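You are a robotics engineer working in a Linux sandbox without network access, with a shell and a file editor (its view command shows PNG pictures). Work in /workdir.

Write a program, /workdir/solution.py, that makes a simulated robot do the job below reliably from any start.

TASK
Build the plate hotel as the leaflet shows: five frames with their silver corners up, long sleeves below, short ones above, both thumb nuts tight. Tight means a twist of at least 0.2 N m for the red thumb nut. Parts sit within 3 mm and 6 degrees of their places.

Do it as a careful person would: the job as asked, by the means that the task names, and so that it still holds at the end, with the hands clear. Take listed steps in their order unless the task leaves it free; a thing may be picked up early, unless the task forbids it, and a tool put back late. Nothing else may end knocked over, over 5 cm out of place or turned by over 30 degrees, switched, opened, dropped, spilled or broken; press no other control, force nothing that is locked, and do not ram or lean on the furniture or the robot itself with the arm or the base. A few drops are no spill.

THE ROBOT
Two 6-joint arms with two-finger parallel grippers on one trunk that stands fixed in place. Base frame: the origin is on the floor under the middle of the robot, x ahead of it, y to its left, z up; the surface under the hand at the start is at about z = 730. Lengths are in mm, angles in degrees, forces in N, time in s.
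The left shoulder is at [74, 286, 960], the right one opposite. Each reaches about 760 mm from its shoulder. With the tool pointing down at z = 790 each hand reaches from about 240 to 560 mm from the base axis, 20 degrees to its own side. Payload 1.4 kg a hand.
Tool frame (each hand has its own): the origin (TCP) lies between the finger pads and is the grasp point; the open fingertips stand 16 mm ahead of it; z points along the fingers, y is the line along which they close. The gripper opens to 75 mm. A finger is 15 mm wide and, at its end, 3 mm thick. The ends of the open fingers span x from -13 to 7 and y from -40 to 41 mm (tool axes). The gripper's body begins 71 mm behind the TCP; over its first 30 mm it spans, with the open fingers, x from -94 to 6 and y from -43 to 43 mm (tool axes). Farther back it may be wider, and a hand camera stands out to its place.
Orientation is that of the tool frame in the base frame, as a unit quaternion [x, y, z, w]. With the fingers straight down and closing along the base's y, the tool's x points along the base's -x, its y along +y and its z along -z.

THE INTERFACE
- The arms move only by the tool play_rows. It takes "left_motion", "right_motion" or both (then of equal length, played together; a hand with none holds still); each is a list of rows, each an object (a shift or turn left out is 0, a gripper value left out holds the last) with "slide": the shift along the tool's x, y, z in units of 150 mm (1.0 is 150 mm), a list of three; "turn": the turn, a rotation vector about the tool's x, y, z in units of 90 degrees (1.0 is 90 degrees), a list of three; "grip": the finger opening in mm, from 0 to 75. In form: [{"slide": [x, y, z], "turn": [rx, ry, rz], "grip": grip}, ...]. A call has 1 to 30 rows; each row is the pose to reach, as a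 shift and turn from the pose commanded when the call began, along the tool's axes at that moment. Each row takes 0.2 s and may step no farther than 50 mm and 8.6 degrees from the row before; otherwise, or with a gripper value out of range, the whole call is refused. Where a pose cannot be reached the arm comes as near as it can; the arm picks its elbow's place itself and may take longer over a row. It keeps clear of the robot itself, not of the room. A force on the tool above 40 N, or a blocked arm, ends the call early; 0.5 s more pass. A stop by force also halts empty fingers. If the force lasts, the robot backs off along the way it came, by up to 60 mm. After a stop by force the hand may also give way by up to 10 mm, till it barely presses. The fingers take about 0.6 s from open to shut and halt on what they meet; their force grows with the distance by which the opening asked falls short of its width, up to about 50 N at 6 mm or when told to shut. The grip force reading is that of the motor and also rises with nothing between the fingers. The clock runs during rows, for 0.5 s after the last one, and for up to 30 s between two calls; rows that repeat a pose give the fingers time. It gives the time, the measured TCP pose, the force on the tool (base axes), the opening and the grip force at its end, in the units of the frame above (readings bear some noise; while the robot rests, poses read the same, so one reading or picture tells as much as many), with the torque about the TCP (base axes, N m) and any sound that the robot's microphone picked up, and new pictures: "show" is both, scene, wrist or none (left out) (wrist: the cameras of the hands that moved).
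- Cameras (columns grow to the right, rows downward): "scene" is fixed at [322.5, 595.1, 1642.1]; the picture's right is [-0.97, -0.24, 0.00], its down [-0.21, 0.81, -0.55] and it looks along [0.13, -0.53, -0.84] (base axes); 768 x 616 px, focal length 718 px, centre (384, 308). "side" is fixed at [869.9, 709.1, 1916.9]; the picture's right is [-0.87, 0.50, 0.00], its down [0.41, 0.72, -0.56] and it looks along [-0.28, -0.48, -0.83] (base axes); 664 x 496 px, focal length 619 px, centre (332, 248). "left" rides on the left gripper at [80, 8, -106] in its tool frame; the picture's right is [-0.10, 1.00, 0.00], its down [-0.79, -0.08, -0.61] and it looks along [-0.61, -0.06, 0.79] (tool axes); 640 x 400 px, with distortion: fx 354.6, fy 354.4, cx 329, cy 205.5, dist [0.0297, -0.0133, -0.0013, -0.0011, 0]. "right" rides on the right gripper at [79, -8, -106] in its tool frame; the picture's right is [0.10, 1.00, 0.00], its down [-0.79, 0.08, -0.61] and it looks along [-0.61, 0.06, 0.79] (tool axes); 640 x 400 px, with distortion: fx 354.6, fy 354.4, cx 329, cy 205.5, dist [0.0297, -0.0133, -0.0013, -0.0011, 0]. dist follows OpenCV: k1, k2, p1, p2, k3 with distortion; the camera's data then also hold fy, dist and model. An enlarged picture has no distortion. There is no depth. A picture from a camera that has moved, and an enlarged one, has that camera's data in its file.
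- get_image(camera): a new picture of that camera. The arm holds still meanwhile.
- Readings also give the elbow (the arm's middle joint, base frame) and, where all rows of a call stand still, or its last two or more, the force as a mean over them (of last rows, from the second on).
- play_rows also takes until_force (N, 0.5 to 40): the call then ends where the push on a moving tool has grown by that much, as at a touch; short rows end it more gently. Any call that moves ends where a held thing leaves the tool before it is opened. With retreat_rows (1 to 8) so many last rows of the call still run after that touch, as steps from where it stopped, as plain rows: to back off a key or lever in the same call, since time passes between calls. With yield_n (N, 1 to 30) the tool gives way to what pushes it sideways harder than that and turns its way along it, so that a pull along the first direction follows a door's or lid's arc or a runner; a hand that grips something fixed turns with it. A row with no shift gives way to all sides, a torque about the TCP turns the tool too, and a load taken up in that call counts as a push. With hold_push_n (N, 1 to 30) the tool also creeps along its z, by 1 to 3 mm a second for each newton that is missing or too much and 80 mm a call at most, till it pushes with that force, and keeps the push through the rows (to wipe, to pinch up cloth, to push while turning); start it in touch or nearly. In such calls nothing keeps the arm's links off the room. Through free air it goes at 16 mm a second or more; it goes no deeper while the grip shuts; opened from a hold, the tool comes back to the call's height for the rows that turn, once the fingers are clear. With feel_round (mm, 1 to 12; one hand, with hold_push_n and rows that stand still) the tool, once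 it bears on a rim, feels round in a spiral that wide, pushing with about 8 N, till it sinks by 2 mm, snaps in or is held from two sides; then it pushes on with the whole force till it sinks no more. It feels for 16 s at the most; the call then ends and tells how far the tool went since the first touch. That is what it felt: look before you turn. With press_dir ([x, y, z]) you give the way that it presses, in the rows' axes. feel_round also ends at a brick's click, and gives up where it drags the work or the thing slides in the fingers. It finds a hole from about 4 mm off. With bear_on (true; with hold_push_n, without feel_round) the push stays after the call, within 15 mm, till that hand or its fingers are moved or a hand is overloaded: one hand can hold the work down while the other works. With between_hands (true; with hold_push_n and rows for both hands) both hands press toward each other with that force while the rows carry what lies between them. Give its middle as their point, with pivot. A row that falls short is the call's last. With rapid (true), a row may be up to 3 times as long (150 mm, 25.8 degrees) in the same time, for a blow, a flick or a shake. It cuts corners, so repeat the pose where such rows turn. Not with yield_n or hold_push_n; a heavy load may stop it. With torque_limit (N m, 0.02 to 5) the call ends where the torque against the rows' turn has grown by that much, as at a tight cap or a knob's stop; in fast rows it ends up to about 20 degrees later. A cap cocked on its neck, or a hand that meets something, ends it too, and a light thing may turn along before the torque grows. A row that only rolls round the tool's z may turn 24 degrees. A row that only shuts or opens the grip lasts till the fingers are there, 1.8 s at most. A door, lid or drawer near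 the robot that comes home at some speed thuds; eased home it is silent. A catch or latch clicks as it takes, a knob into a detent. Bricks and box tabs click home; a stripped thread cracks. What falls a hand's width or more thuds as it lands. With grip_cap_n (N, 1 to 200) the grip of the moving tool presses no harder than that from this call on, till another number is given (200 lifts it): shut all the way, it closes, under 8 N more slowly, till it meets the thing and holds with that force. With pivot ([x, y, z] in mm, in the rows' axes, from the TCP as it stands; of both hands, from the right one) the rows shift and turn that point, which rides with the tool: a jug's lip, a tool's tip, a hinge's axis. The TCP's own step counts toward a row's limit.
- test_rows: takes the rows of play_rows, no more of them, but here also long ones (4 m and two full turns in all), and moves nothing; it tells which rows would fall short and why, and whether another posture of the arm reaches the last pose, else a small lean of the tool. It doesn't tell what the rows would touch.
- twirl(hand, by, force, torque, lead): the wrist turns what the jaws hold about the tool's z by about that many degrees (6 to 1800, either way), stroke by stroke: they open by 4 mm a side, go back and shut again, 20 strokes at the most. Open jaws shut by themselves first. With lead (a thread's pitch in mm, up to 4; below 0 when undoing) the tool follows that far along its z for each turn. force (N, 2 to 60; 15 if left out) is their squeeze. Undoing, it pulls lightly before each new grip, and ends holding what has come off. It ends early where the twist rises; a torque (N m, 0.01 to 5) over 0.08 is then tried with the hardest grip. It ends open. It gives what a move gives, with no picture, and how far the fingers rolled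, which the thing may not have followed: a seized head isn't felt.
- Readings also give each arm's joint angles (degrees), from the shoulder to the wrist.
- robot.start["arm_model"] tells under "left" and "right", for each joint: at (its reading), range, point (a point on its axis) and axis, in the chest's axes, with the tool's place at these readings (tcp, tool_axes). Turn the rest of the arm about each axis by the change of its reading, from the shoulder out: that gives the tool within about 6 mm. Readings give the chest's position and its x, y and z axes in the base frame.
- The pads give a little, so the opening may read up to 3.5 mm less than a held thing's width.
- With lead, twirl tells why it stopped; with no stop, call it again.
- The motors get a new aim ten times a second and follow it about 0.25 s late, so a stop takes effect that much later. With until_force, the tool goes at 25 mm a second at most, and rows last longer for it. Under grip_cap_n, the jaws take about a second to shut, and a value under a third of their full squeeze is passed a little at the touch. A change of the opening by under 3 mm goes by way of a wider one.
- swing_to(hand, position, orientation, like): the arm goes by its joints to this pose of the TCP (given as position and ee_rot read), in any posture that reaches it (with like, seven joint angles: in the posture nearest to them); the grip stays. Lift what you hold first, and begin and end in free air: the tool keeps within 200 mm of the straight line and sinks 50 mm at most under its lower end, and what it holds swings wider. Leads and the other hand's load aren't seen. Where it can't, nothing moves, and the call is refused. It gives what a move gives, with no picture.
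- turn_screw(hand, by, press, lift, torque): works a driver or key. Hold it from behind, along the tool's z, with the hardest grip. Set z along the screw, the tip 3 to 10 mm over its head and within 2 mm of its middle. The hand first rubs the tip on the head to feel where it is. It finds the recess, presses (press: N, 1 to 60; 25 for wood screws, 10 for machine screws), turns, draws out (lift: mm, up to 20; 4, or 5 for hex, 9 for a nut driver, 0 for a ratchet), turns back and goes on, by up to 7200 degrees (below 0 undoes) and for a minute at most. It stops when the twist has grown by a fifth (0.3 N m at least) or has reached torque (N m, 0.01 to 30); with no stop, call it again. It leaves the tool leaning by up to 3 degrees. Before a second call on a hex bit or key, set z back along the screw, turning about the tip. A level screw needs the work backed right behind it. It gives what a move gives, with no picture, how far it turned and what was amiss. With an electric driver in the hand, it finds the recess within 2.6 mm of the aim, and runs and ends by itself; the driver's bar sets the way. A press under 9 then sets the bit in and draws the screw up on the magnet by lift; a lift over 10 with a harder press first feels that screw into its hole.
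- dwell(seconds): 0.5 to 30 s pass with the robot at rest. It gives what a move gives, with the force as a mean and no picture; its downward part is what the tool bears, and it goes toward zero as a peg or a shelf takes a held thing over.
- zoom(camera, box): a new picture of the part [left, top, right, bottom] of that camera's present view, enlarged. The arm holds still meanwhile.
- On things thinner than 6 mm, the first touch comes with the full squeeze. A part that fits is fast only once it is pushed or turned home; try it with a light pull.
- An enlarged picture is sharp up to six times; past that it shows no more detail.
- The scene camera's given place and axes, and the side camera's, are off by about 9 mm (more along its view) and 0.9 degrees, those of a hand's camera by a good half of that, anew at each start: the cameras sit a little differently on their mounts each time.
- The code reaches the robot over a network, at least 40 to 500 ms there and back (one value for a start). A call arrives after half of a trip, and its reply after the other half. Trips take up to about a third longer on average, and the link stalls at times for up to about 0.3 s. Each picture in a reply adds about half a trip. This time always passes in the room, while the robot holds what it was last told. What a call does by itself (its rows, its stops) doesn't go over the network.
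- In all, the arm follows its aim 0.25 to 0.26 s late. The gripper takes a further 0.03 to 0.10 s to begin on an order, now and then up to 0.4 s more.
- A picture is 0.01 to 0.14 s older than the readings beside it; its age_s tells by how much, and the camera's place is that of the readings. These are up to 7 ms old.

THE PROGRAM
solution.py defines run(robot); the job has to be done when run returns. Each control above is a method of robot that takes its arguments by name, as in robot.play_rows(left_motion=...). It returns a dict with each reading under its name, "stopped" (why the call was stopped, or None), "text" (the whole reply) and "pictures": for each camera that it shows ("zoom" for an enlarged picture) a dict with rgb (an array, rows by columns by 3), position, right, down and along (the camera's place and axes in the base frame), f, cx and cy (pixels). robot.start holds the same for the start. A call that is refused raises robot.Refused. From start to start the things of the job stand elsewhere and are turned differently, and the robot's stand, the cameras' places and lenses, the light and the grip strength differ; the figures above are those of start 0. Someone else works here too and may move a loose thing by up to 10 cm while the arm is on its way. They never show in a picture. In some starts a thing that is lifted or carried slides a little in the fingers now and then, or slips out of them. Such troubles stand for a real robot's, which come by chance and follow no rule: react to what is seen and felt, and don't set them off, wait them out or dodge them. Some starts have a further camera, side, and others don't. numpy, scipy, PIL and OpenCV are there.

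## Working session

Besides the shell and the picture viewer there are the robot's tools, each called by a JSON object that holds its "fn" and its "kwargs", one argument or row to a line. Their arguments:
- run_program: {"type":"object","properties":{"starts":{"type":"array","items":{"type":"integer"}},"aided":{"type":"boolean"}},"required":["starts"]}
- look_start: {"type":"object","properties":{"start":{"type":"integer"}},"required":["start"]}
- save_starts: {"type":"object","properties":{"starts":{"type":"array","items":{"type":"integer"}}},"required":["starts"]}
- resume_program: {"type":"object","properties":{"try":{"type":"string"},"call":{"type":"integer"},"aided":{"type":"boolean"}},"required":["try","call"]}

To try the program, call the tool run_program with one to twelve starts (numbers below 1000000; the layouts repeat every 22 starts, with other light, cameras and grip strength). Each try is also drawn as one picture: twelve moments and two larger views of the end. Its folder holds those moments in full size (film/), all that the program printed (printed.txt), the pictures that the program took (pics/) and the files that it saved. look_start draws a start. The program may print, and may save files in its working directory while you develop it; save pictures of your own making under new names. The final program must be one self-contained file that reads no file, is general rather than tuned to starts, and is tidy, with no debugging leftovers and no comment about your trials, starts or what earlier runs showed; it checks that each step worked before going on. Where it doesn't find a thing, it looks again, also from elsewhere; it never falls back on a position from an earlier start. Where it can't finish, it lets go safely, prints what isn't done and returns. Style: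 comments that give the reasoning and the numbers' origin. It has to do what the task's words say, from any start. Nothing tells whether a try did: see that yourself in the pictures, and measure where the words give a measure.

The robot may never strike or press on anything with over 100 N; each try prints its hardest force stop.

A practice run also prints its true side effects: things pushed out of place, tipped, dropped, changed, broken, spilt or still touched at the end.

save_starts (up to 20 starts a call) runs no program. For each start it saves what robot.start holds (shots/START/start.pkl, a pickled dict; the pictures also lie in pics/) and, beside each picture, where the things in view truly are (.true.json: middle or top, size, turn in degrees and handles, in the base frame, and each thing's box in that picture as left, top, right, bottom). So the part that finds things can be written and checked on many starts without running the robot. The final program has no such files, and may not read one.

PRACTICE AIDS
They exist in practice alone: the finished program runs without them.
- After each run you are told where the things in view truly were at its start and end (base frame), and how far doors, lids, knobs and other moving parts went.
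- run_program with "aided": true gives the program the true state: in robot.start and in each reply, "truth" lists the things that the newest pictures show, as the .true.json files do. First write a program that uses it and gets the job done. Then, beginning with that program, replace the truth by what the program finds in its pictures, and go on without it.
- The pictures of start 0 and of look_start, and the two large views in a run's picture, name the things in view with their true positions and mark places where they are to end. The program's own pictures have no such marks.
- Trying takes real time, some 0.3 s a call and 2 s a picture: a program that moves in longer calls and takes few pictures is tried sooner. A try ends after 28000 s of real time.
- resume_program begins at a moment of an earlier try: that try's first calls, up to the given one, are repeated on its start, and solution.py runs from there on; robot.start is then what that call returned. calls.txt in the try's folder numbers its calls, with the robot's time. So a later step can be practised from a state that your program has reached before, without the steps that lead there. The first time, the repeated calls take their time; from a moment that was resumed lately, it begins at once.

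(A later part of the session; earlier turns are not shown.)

View /tmp/m.png

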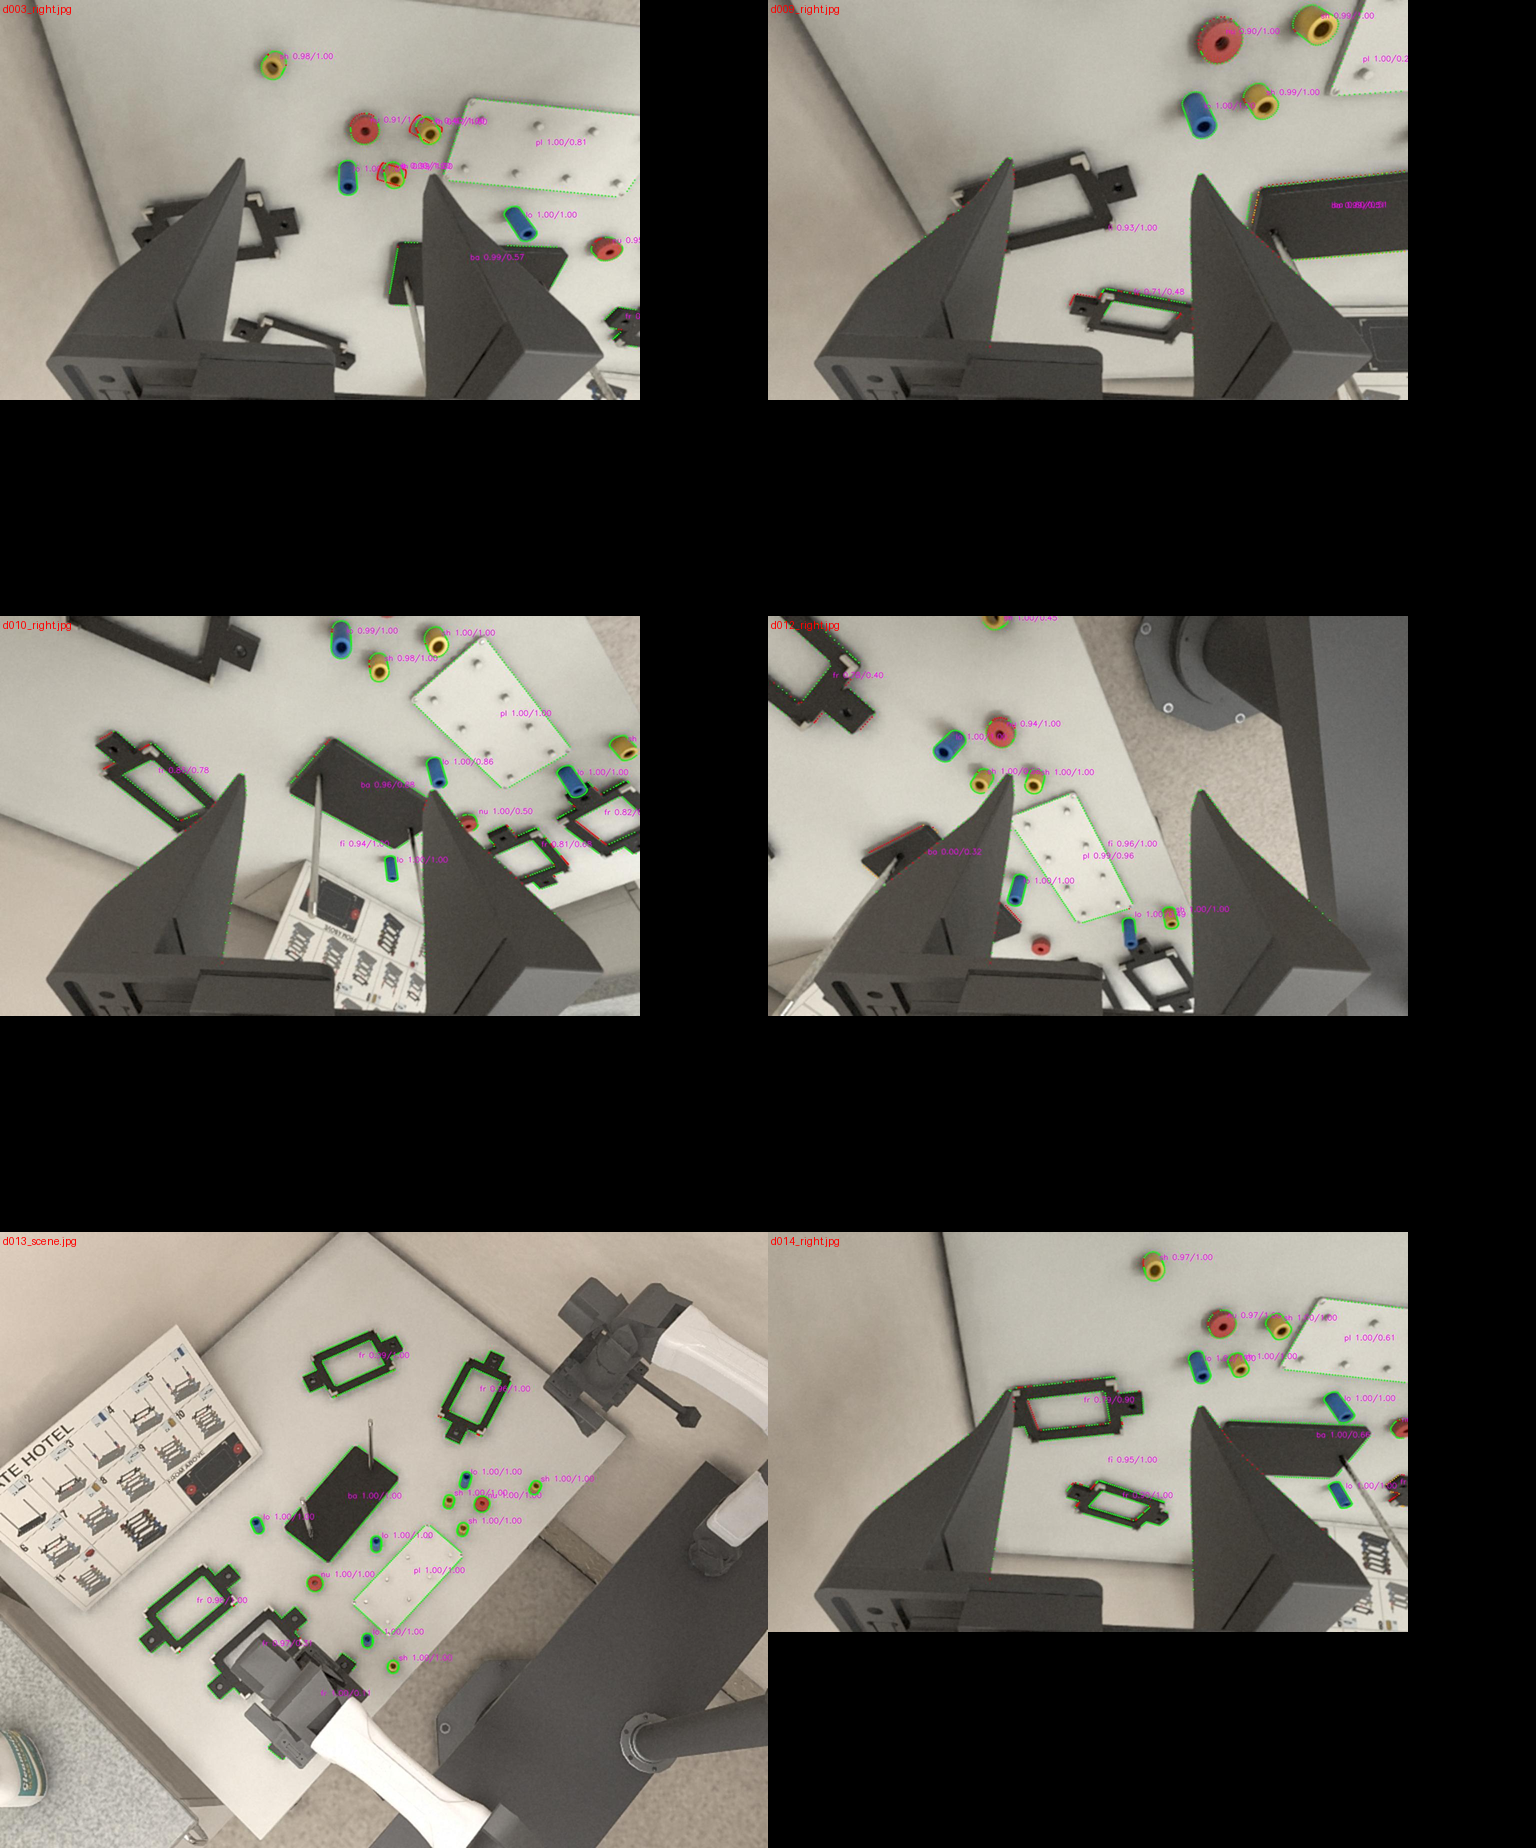

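```bash
cd /workdir; cat all.sh; wc -l dev/m*.py dev/dbg.py solution.py; ls dev
```

```text
#!/bin/bash
cd /workdir; ./mk.sh m1 m2 m3 m5 m6 m4 m7 dbg
   133 dev/m1.py
    84 dev/m2.py
    63 dev/m2x.py
   569 dev/m3.py
   199 dev/m4.py
   195 dev/m5.py
    25 dev/m5a.py
   515 dev/m6.py
   593 dev/m7.py
    14 dev/mont.py
    96 dev/dbg.py
  2384 solution.py
  4870 total
a1.py
a10.py
a11.py
a12.py
a2.py
a3.py
a4.py
a5.py
a6.py
a7.py
a8.py
a9.py
b1.py
b2.py
b3.py
b4.py
b5.py
b6.py
b7.py
c1.py
c2.py
c3.py
cal20.pkl
cal26.pkl
cal4.pkl
cm.py
dbg.py
dry.py
e1.py
e10.py
e2.py
e3.py
e4.py
e5.py
e6.py
e7.py
e8.py
e9.py
ed.py
env.py
f1.py
f2.py
finger.pkl
fr.py
he.pkl
hook_29.py
hook_30.py
hook_32.py
hook_48.py
hook_52.py
hook_54.py
hook_74.py
k1.py
kin.py
lay.py
lib0.py
m1.png
m1.py
m2.png
m2.py
m2x.py
m3.png
m3.py
m4.png
m4.py
m5.py
m5a.py
m6.py
m7.py
mont.py
old2_m4.py
old_m3.py
old_m4.py
reach.py
resume.txt
rt.py
st.py
t1.py
t2.py
t3.py
util.py
vis0.py
x0.py
x1.py
x2.py
x3.py
```

```bash
cd /workdir; cat dev/m7.py
```

```text
# ---------------------------------------------------------------- the job

# The leaflet's order, from the base up.
ORDER = ['frame', 'long', 'long'] * 2 + ['frame', 'short', 'short'] * 2 + ['frame', 'nut', 'nut']
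NAMES = {'plate': 'peg plate', 'base': 'base', 'frame': 'frame', 'long': 'long sleeve', 'short': 'short sleeve', 'nut': 'thumb nut'}
# In kg, from how far the arms sag under them.
MASS = {'frame': .25, 'long': .02, 'short': .01, 'nut': .01}
# The force in N with which each hand has to pull for the base to slide, from how far the arms lag.
DRAG = 4.5
# The rods' pitch in mm, and how high a nut's foot is when its thread first bites; both were measured on the kit.
THREAD, BITE = 1.25, ROD_TOP - 5
# The twist in N m at which a nut counts as tight: the 0.2 that is asked for, and the reading's noise on top.
TIGHT = .28
# So many steps may pass without a part being fitted; a mishap counts four.
PATIENCE = 32
# Pad place, azimuth and tilt for the left hand: out of the other's way, and places to look over the table from.
PARKED = (310, 310, 1010), 0, 8
LOOKOUTS = [((400, 250, 900), 10, 5), ((420, 200, 1010), -35, 10), ((380, 330, 860), 25, 15), ((280, 170, 980), -60, -5),
            ((500, 300, 960), 0, 15), ((300, 380, 930), 50, -10), ((560, 200, 930), -60, 25), ((290, 200, 880), -85, 5)]


class Job(Rig):
    def __init__(self, robot):
        super().__init__(robot)
        if hasattr(self, 'tight'): return  # DEV
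        self.tight, self.hold, self.searched = set(), None, False

    # -- looking

    def survey(self, camera, view=None):
        view = view or self.look(camera)
        if camera in SIGN and self.world.held(camera) is None:
            self.world.see_fingers(view)
        seen = self.world.survey(view)
        show(self, view)  # DEV
        return seen

    def posture(self, side, place):
        (x, y, z), azimuth, tilt = place
        return ik(side, tool([x, y * SIGN[side], z], azimuth * SIGN[side] * DEG, tilt * DEG))[0]

    def park(self, *sides):
        for side in sides:
            self.travel(side, self.posture(side, PARKED))

    def look_from(self, side, place):
        q = self.posture(side, place)
        if self.world.clearance(balls(side, q[None], 75), arm=OTHER[side])[0] > 25:
            self.travel(side, q, grip=75)
            self.survey(side)

    def get_ready(self):
        """Find the parts.  Seeing the same ones from several postures also shows how each arm's readings err."""
        world = self.world
        if world.parts: return resumed(self)  # DEV
        for side in SIGN:
            world.see_fingers(self.views[side])
        for camera in sorted(self.views, key=lambda name: name in SIGN):
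            world.survey(self.views[camera])
            show(self, self.views[camera])  # DEV
        self.park(*SIGN)
        for side in SIGN:
            for place in LOOKOUTS[:4]:
                self.look_from(side, place)
            self.park(side)
        for camera in self.views:
            self.survey(camera)

    def inspect(self, camera, points):
        """A close picture, from a hand, of some points at the hotel."""
        world = self.world
        self.travel(camera, world.viewpoint(camera, points, world.joints(OTHER[camera])), grip=75)
        world.loosen(world.base(), 1, 0, .5)
        view = self.look(camera)
        world.see(view, world.base())
        return view

    def find_on_rod(self, part, side, foot):
        """Look for a part on a side's rod with its foot about so high.  Gives the height found, or None and loses it."""
        world = self.world
        world.put(part, world.seat(part.kind, side, foot), (.4, 1.5, .2, .3), world.base())
        for camera in (OTHER[side], side):
            view = self.inspect(camera, apply(world.where(part), part.shape.marks))
            before = world.x.copy(), world.P.copy()
            seen, height = world.see(view, part, .55).taken, world.where(part)[2, 3] - TABLE
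            show(self, view, 'confirm')  # DEV
            say('  found at', height, foot, seen)  # DEV
            # The bare base looks much like a frame that lies 7 mm or more too low.
            if seen and abs(height - foot) < 4.5:
                return height
            world.x, world.P = before
            world.distrust(camera)
        world.lose(part)
        return None

    def find_on_tip(self, part, side):
        """Look for a part that has come to rest on a side's rod tip.  It counts as loose, to be fetched off.

        A frame may also hang with one hole on its rod, where that jams: 5 degrees down."""
        world = self.world
        perch = lambda lean: world.seat(part.kind, side, ROD_TOP - 2 - SPAN * abs(lean)) @ pose(R=about(1, lean))
        for camera in (OTHER[side], side):
            view = self.inspect(camera, apply(perch(0), part.shape.marks))
            for lean in (0, -5, 5):
                world.put(part, perch(lean * DEG * (part.kind == 'frame')), (3, 2.5, 1.5, 2))
                if world.see(view, part, .7).taken:
                    show(self, view, 'tip')  # DEV
                    say('  perched', untwist(inv(perch(0)) @ world.where(part)))  # DEV
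                    return
            show(self, view, 'tip')  # DEV
            world.forget(part)

    def search(self, kind):
        """Look for what is missing: at the rods, where a part may have slipped on, then all over the table."""
        world = self.world
        if kind in world.fallen:
            # What made the part fall may have pushed the base, too.
            world.base().votes = 1
            for side in SIGN:
                self.look_from(side, LOOKOUTS[1])
            for side in world.due()[:1 if kind == 'frame' else 2]:
                if kind in world.missing():
                    self.find_on_rod(Part(kind), side, BITE if kind == 'nut' else world.top(side))
                if kind in world.missing():
                    self.find_on_tip(Part(kind), side)
        for place, side in product(LOOKOUTS, SIGN):
            if world.missing():
                self.look_from(side, place)
            for camera in set(self.views) - set(SIGN) if world.missing() else ():
                self.survey(camera)
        self.searched = True

    # -- taking and setting down

    def pinch(self, hold):
        """Shut a hand on a part, after a last look from just above.  Gives the tool pose that it was to have."""
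        world, part, side, grasp, self.hold = self.world, hold.part, hold.side, hold.grasp, hold
        say('take', part.kind, side, hold.stance[:3, 3], 'cost', hold.cost, 'tilt', np.arccos(-(hold.stance @ grasp.coming)[2, 2]) / DEG, 'width', grasp.width, 'pitch', pitch_of(hold.stance), grasp.use, grasp.opening)  # DEV
        self.park(OTHER[side])
        self.travel(side, ik(side, shifted(hold.pose, HOVER * UP))[0], grip=grasp.opening)
        world.loosen(part, 3, .3, 3, .3)
        view = self.look(side)
        if part not in self.survey(side, view):
            world.forget(part)
            raise Mishap('the %s is not where it was' % NAMES[part.kind])
        if part.kind in ('frame', 'nut') and world.turned_over(view, part):
            raise Mishap('the %s lies the other way up' % NAMES[part.kind])
        stance = min(world.stances(part, side), key=lambda T: norm(norm((T - hold.stance)[:3, :3])))
        if norm(stance[:3, 3] - hold.stance[:3, 3]) > 12 or abs(stance - hold.stance)[:3, :3].max() > .2:
            raise Mishap('the %s has been moved' % NAMES[part.kind])
        hold.stance, T = stance, stance @ grasp.coming
        hold.pose = T
        self.go(side, shifted(T, 9 * UP), 20)
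        self.go(side, T, 5)
        # A finger that touches a standing sleeve 4 mm before the other would tip it over; a frame just slides.
        weights = np.diag([.4, .4, .75] if part.kind == 'frame' else [.6, .85, .7]) @ about(2, -yaw_of(T))
        if self.trim(side, T, [PAD], 1.2, 4, weights) > 3.5:
            raise Mishap('the fingers do not get round the %s' % NAMES[part.kind])
        # To tow a frame, the pads needn't lie flat on it.
        if not (self.shut([side], grasp.width) or grasp.use == 'tow' and self.arms[side].opening > 12):
            say('  shut', self.arms[side].opening)  # DEV
            part.votes = 1
            raise Mishap('the fingers missed the %s' % NAMES[part.kind])
        say('  shut', self.arms[side].opening, self.reply[side + '_gripper_force'])  # DEV
        return T

    def take(self, hold):
        """Pick a part up, and measure how it sits in the hand."""
        world, part, side, grasp, T = self.world, hold.part, hold.side, hold.grasp, self.pinch(hold)
        # The fingers centre the part between them; along their pads it stays where it stood.
        off = (apply(inv(world.where(side)), apply(T, PAD)) - PAD) * [1, 0, 1]
        world.put(part, world.where(side) @ pose(off) @ inv(grasp.held), self.unsure(part, 1), side)
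        self.arms[side].load = MASS[part.kind] * GRAVITY, part.rest[:3, 3]
        self.go(side, shifted(world.where(side), 15 * UP), 8)
        self.go(side, shifted(T, HOVER * UP), 20)
        self.check_hold(side, grasp.width)

    def tow(self, hold):
        """Slide a frame nearer that lies too far off to be lifted."""
        T, shift = self.pinch(hold), self.world.towing(hold)
        say('tow', shift)  # DEV
        self.go(hold.side, shifted(T, shift + UP), 8, free=False)
        self.grip([hold.side], hold.grasp.opening)
        self.world.put(hold.part, shifted(hold.stance, shift), (8, .1, 8, .05))
        self.rise(hold.side, HOVER, 18)
        self.survey(hold.side)

    @staticmethod
    def unsure(part, times):
        """Doubt about a held part's pose.  A frame is held by one end, so a small turn moves its middle."""
        return np.array([2.5, 2.5, 1.5, 2] if part.kind == 'frame' else [1.2, 1.2, 2, 2]) * times

    def check_hold(self, side, width):
        """Look at a held part.  It may have slid, so the search is wider than the doubt about it."""
        world, part = self.world, self.world.held(side)
        view = self.look(side)
        world.loosen(part, *self.unsure(part, .5))
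        if self.grips(side, width) and not world.see(view, part).taken:
            world.loosen(part, *self.unsure(part, 3))
            if not world.see(view, part).taken:
                show(self, view)  # DEV
                raise Mishap('the %s is not seen in the hand' % NAMES[part.kind])
        show(self, view)  # DEV
        if not self.grips(side, width):
            raise Mishap('the %s has slipped out' % NAMES[part.kind])
        return view

    def placing(self, side, T):
        """The tool pose that has the held part at T."""
        return T @ inv(self.world.where(self.world.held(side))) @ self.world.where(side)

    def let_go(self, side, opening, T, doubt, holder=None):
        part = self.world.held(side)
        self.arms[side].load = NO_LOAD
        self.grip([side], opening)
        self.world.put(part, T, doubt, holder)

    def set_down(self, side, T, opening):
        """Put the held part at T.  If it is among the rods it first goes straight up, over their tips."""
        world = self.world
        skin = spread(world.held(side).shape.skin, world.where(world.held(side))[None])
        low = TABLE + ROD_TOP + 15 - skin[..., 2].min()
        if low > 0 and gap(skin, TOWER, world.where(world.base()))[0] < 1:
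            self.rise(side, low, 12)
        self.travel(side, ik(side, self.placing(side, shifted(T, HOVER * UP)))[0])
        self.go(side, self.placing(side, shifted(T, 7 * UP)), 18)
        self.go(side, self.placing(side, shifted(T, -1.5 * UP)), 3, free=False)
        self.let_go(side, opening, T, (4, .3, 4, .3))
        self.rise(side, HOVER, 18)
        self.survey(side)

    def fetch(self, part, sides, keep):
        """Put a part where it is out of the way and easy to take; what hinders that goes first."""
        world = self.world
        for _ in range(3):
            holds = world.fetching(part)
            if not holds or not holds[0].blockers:
                break
            part, sides, keep = holds[0].blockers[0], SIGN, keep + [(Cloud(holds[0].cloud), np.eye(4))]
        if holds and holds[0].grasp.use == 'tow' and not holds[0].blockers:
            return self.tow(holds[0])
        holds = [hold for hold in holds if hold.grasp.use != 'tow']
        # A nut that has fallen over is first stood up, by quarter turns, for whichever hand.
        sides = SIGN if part.kind == 'nut' and world.where(part)[2, 2] < .7 else sides
        for pitch in (0, 90, 270):
            tried = set()
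            for hold in holds:
                if not hold.blockers and hold.can_rest(pitch) and (hold.side, hold.grasp) not in tried and len(tried) < 8:
                    tried.add((hold.side, hold.grasp))
                    T = world.spot(hold, pitch, sides, keep)
                    if T is not None:
                        say('fetch to', T[:3, 3], yaw_of(T) / DEG, pitch)  # DEV
                        self.take(hold)
                        hold.stance = T
                        return self.set_down(hold.side, T, hold.grasp.opening)
        # It may have been seen wrongly, so it is looked for anew.
        world.forget(part)
        raise Mishap('a %s cannot be fetched' % NAMES[part.kind])

    def drag(self, way, hauls):
        """Slide the base to its working place by its rods.  At over 2 kg it is too heavy to lift at full reach."""
        world, base = self.world, self.world.base()
        say('drag', way[0, :3, 3], yaw_of(way[0]) / DEG, way[-1, :3, 3], yaw_of(way[-1]) / DEG, [(h.pad, round(h.tilt / DEG), round(h.aside / DEG)) for h in hauls])  # DEV
        for haul in hauls:
            self.travel(haul.side, ik(haul.side, haul.poses(way[0], 45))[0], grip=40)
            world.loosen(base, 2, 0, 1)
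            self.survey(haul.side)
        now = world.where(world.base())
        if abs(now - way[0])[:3, 3].max() > 8 or abs(wrap(yaw_of(now) - yaw_of(way[0]))) > .1:
            raise Mishap('the base has been moved')
        self.together({haul.side: haul.poses(now[None]) for haul in hauls}, 12)
        if not self.shut(SIGN, 2 * ROD_RADIUS, 30):
            raise Mishap('the fingers missed a rod')
        # The arms are soft, so each is led by the force that its rod takes, and each leg starts from where they got to.
        for goal in way[[2, 4, 6, 8, 8]]:
            turn = wrap(yaw_of(goal) - yaw_of(now))
            moves = [((goal - now) @ haul.pad)[:3] for haul in hauls]
            if norm(moves).max() > 7:
                for haul, move in zip(hauls, moves):
                    self.arms[haul.side].load = -DRAG * move / norm(moves).max(), PAD
                self.together({haul.side: haul.poses(sweep(now, goal, turn)[1:]) for haul in hauls}, 9, free=False)
                a, b = (apply(world.where(haul.side), PALM) for haul in sorted(hauls, key=lambda haul: haul.pad[0]))
                now = flat(*(a + b)[:2] / 2, np.arctan2(*(b - a)[1::-1]))
< truncated lines 286-318 >
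...ld.see(view, part).taken
        landmarks = [world.see(view, cue, .7).taken for cue in cues if part.kind == 'nut'] + [rod(s) for s in served]
        show(self, view, 'zoom')  # DEV
        return seen and any(landmarks)

    def drop_on(self, side, holes, tips):
        """Lower the held part so that its holes take the rods' tips.  Tells whether they did."""
        world, part = self.world, self.world.held(side)
        off = lambda: apply(world.where(part), holes) - tips
        # A part that has missed stops on a tip, or 3 mm lower on the thread's shoulder.  A nut drops only 5 mm in all.
        wanted, enough = (4, 2.7) if part.kind == 'nut' else (6.5, 6)
        self.sink(side, off()[:, 2].max() + (7 if part.kind == 'nut' else 11))
        for hole in np.resize(holes, (2 * len(holes), 3)):
            say('   sank', off().ravel(), self.arms[side].lag() / DEG)  # DEV
            if off()[:, 2].max() > -wanted and norm(off()[:, :2]).max() < 5:
                self.jiggle(side, apply(inv(world.where(side)) @ world.where(part), hole))
        say('  sunk', off().ravel(), self.arms[side].lag() / DEG)  # DEV
        return off()[:, 2].max() < -enough and norm(off()[:, :2]).max() < 7

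    def thread(self, side, grasp):
        """Put the held part on its rod, or a frame on both, and follow it down as far as the hand can."""
        world, part, other = self.world, self.world.held(side), OTHER[side]
        kind, holes = part.kind, np.array([(SPAN, 0, 0), (-SPAN, 0, 0)] if part.kind == 'frame' else [(0., 0, 0)])
        held = lambda: inv(world.where(part)) @ world.where(side)
        cost, azimuth = world.threading(kind, side, held(), grasp.width)
        if cost == np.inf:
            raise Mishap('the %s sits badly in the hand' % NAMES[kind])
        at = lambda foot: world.seat(kind, side, foot, azimuth) @ held()
        tips = lambda: apply(world.seat(kind, side, ROD_TOP, azimuth), holes)
        points = np.concatenate([tips() + h * UP for h in (-30, -10, 8)] + [
            apply(world.seat(kind, side, ROD_TOP + 7, azimuth), part.shape.marks)])

        def lined_up():
            """Measure and trim in turn.  The chamfers catch a rod from 2.5 mm off; half of that is left for the measuring."""
            for _ in range(4):
                if not self.measure_at_rod(side, grasp.width, points):
                    return False
                before = apply(world.where(part), holes)
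                left = self.trim(side, at(ROD_TOP + 7), apply(inv(held()), holes), .8, 4, np.diag([1, 1, .2]))
                say('  left', left, 'moved', norm(apply(world.where(part), holes) - before).max())  # DEV
                if left < 1.3 and norm(apply(world.where(part), holes) - before).max() < 6:
                    break
            return left < 2.5

        self.travel(side, ik(side, at(ROD_TOP + 24))[0])
        for _ in range(4):
            self.travel(other, world.viewpoint(other, points, ik(side, at(ROD_TOP + 7))[0]), grip=75)
            self.go(side, at(ROD_TOP + 8), 8)
            if lined_up() and self.drop_on(side, holes, tips()):
                break
            self.rise(side, 18 + (tips() - apply(world.where(part), holes))[:, 2].max(), 8)
            self.take_charge(side)
            world.distrust(other)
        else:
            raise Mishap('the %s does not go on its rod' % NAMES[kind])
        opening, grip, seat = grasp.width + 14, held(), world.top(side)
        if kind == 'nut':
            # A first turn, with a light push, starts the thread, so that the nut can't wobble when it is let go.
            turned = np.clip(world.stroke(side, grip)[1], azimuth - 60 * DEG, azimuth)
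            self.park(other)
            self.shut([side], grasp.width, 20)
            self.turn(side, grip, BITE - 2, azimuth, turned, free=False)
            self.let_go(side, opening, world.seat(kind, side, BITE), (.4, 1.5, .2, .3), world.base())
            self.turn(side, grip, BITE, turned, azimuth)
            return self.rise(side, 25, 15)
        foot = world.depth(side, grip, kind, azimuth, opening)
        self.go(side, at(foot), 12, free=False)
        say('  down to', foot, 'seat', seat, world.where(part)[2, 3] - TABLE, self.arms[side].strain() / DEG)  # DEV
        self.let_go(side, opening, world.seat(kind, side, seat), (.4, .3, .2, .3), world.base())
        self.go(side, world.seat(kind, side, ROD_TOP + 12, azimuth) @ grip, 20, free=False)
        if self.find_on_rod(part, side, seat) is None:
            raise Mishap('the %s is not seen on its seat' % NAMES[kind])

    # -- the nuts

    def turn(self, side, held, foot, a, b, **options):
        """Swing a hand round its rod from one azimuth to another, as if it held a nut with its foot so high."""
        path = ik(side, self.world.seat('nut', side, foot, np.linspace(a, b, 25)) @ held)[0]
        self.follow({side: paced(side, path, 30.)}, **options)

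    def screw(self, nut, side):
        """Turn a nut down stroke by stroke, till the twist on it is high enough.

        twirl would need the tool upright over the rod, which is out of reach."""
        world, seat, width = self.world, self.world.top(side) - nut.shape.height, 2 * nut.shape.radius
        # A steeper hand grips the nut better, a flatter one has longer strokes.
        held = max((holding((3, 0, 14.5), 0, tilt * DEG) for tilt in (22, 30, 38, 46, 52)),
                   key=lambda held: np.ptp(world.stroke(side, held)) - 1.6 * np.arccos(-held[2, 2]))
        first, last = world.stroke(side, held)
        if first - last < 30 * DEG:
            raise Mishap('the %s hand has no room to turn its nut' % side)
        here = middle = (first + last) / 2
        foot = max(world.where(nut)[2, 3] - TABLE, seat)
        say('screw', side, first / DEG, last / DEG, foot, np.arccos(-held[2, 2]) / DEG)  # DEV
        hover = lambda: self.travel(side, ik(side, world.seat('nut', side, foot + 28, middle) @ held)[0], grip=width + 15)
        self.park(OTHER[side])
        hover()
        world.loosen(world.base(), 1, 0, .5)
        view = self.look(side)
        self.survey(side, view)
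        if not world.see(view, nut).taken:
            if self.find_on_rod(nut, side, foot) is None:
                raise Mishap('the thumb nut is not on its rod')
            self.park(OTHER[side])
            hover()
        show(self, view, 'nut')  # DEV
        foot = max(world.where(nut)[2, 3] - TABLE, seat)
        self.go(side, world.seat('nut', side, foot, middle) @ held, 10)

        def swing(azimuth, **options):
            nonlocal here
            self.turn(side, held, foot, here, azimuth, **options)
            here = azimuth
            return self.reply[side + '_wrist_torque'][2]

        def stroke(azimuths, squeeze, limit):
            """Grip, turn piece by piece till the twist passes the limit, and let go.  Gives the twist and whether the pads slid."""
            nonlocal foot
            swing(azimuths[0])
            goal = world.seat('nut', side, foot, here) @ held
            say('  pad off', apply(held @ inv(goal) @ world.where(side), PAD) - apply(held, PAD), 'room', ik(side, goal)[1])  # DEV
            if norm(apply(world.where(side), PAD) - apply(goal, PAD)) > 4:
                self.go(side, goal, 5)
            if not self.shut([side], width, squeeze):
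                raise Mishap('the fingers missed the thumb nut')
            axis = lambda: (world.where(side) @ inv(held))[:2, 3]
            gripped = axis()
            for azimuth in azimuths[1:]:
                twist = swing(azimuth, free=False) - zero
                # Pads that slide round a fast nut roll the hand aside, and off the nut after some 10 mm.
                slid = norm(axis() - gripped) > 5.5
                say('  turned', foot, azimuth / DEG, self.arms[side].opening, self.reply[side + '_gripper_force'], axis() - gripped, untwist(inv(world.seat('nut', side, foot, here)) @ world.where(side) @ inv(held))[:3], 'twist', twist, zero, nut_truth(self, side) if len(azimuths) > 2 else '')  # DEV
                if twist > limit or slid:
                    break
            # The pads give and creep, so the nut follows only nine tenths of a stroke.
            foot = max(foot - .9 * THREAD * (azimuths[0] - here) / (2 * np.pi), seat)
            world.put(nut, world.seat('nut', side, foot), (.3, 1, 0, .3), world.base())
            self.grip([side], width + 15)
            return twist, slid

        # The twist grows by 0.007 N m a degree once the nut is down, so it is read every 30 degrees, or every 10 near the end.
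        long, short = np.linspace(first, last, 2 + int((first - last) / (30.1 * DEG))), middle + np.linspace(15, -15, 4) * DEG
        # The joints' friction shows in the torque that is read, so a stroke with open fingers gives its zero.
        zero = np.mean([swing(azimuth) for azimuth in short][1:])
        # Long strokes with a light grip run the nut down, short firm ones tighten it.
        # The pads slip at 0.012 N m for each newton, so the thread can't be stripped.
        resisted, confirmed = False, 0
        for _ in range(12 + int(3 * np.pi * (foot + 1 - seat) / THREAD / (first - last))):
            twist, slid = stroke(short, 40, TIGHT) if resisted else stroke(long, 20, TIGHT / 2)
            confirmed = (confirmed + 1) * (resisted and twist > TIGHT)
            resisted = slid or twist > TIGHT / 2
            if confirmed == 2:
                break
        else:
            raise Mishap('the thumb nut does not get tight')
        swing(middle)
        self.rise(side, 30, 15)
        found = self.find_on_rod(nut, side, seat)
        if found is None or found > seat + 2.5:
            raise Mishap('the thumb nut is not seen down on the frame')
        self.tight.add(side)

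    # -- the whole

    def step(self):
        """Do the next thing: tighten a nut, look for what is missing, make room, move the base, fetch a part or fit one."""
        world, self.hold = self.world, None
        self.survey('scene')
        for arm in self.arms.values():
            # Rows are shifts from the last command, so an error in that would stay; each step starts afresh.
            arm.astray = True
        kind = ORDER[min(len(world.stack()), len(ORDER) - 1)]
        if world.missing() and not self.searched:
            return self.search(kind)
        world.wary = False
        for side in set(SIGN) - self.tight:
            for part in world.threaded(side):
                if part.kind == 'nut':
                    return self.screw(part, side)
        for needed in (*SINGLE, kind):
            if not world.loose(needed):
                raise Mishap('no %s is to be found' % NAMES[needed])
        way, hauls, chores = world.station()
        keep = [(YARD, T) for T in (way[::2] if hauls else way[:1])]
        if chores:
            return self.fetch(chores[0], SIGN, keep)
        if hauls:
            return self.drag(way, hauls)
        best = {(part, side): world.best_hold(part, side) for part in world.loose(kind) for side in SIGN}
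        # Of parts that come in pairs, each arm takes first what the other could not use.
        worth = lambda part, side: (min(best[part, side][0], 200) + norm(world.middle(part) - root(side)) / 50
                                    - (kind != 'frame') * min(best[part, OTHER[side]][0], 200) / 3)
        part, side = min(product(world.loose(kind), world.due()), key=lambda pair: worth(*pair))
        hold = best[part, side][1]
        if hold is None:
            return self.fetch(part, [side], keep)
        if hold.blockers:
            return self.fetch(hold.blockers[0], SIGN, keep + [(Cloud(hold.cloud), np.eye(4))])
        self.take(hold)
        self.thread(side, hold.grasp)

    def recover(self):
        """Get both hands free and empty: a part that is still held goes back to where it was taken."""
        world = self.world
        for side, arm in self.arms.items():
            if world.held(side) and arm.opening < 9:
                world.lose(world.held(side))
            if not world.held(side):
                arm.load = NO_LOAD
            self.take_charge(side)
            if not world.held(side) and arm.opening < 50:
                self.grip([side], arm.opening + 18)
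        for side, arm in self.arms.items():
            if world.held(side):
                self.park(OTHER[side])
                self.set_down(side, self.hold.stance, arm.opening + 18)
        self.park(*SIGN)

    def attempt(self, action):
        """Whether an action went without a mishap.  Whatever went wrong, the hands are still to be brought clear."""
        try:
            action()
            return True
        except Exception as mishap:
            if not isinstance(mishap, (Mishap, self.robot.Refused)): import traceback; say('CRASH', traceback.format_exc())  # DEV
            print('At %.0f s: %s.' % (self.reply['t'], mishap))
            say('MISHAP', mishap)  # DEV
            self.world.failed_holds += [self.hold] if self.hold and action == self.step else []
            self.searched = False
            return False

    def lower(self, side):
        """Bring what a hand holds straight down till it rests on something."""
        world = self.world
        part = world.held(side)
        height = apply(world.where(part), part.shape.skin)[:, 2].min() - TABLE
        self.go(side, shifted(world.where(side), -height * UP), 10, free=False, until_force=15)

    def build(self):
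        progress = lambda: len(self.world.stack()) + len(self.tight)
        fine, patience = self.attempt(self.get_ready), PATIENCE
        while len(self.tight) < 2 and patience > 0:
            keep_state(self, fine)  # DEV
            before = progress()
            fine = self.attempt(self.step if fine else self.recover)
            patience -= 1 if fine else 4
            if progress() > before:
                patience, self.world.failed_views = PATIENCE, []
        if not self.attempt(self.recover):
            for side in SIGN:
                if self.world.held(side):
                    self.attempt(lambda: self.lower(side))
                    self.attempt(lambda: self.grip([side], 75))
                    self.world.lose(self.world.held(side))
            self.attempt(self.recover)

    def report(self):
        undone = ['%s (part %d of %d) not fitted' % (NAMES[kind], i + 1, len(ORDER))
                  for i, kind in enumerate(ORDER) if i >= len(self.world.stack())]
        undone += ['%s thumb nut not tight' % side for side in SIGN if side not in self.tight]
        print('Not done: %s.' % '; '.join(undone) if undone else 'The plate hotel is built and both thumb nuts are tight.')


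def run(robot):
    job = Job(counted(robot)); hooked(job)  # DEV
    try:  # DEV
        job.build()  # DEV
        job.report()  # DEV
    except SystemExit:  # DEV
        pass  # DEV
    finally:  # DEV
        finish(job)  # DEV
    return  # DEV
    job = Job(robot)
    job.build()
    job.report()
```

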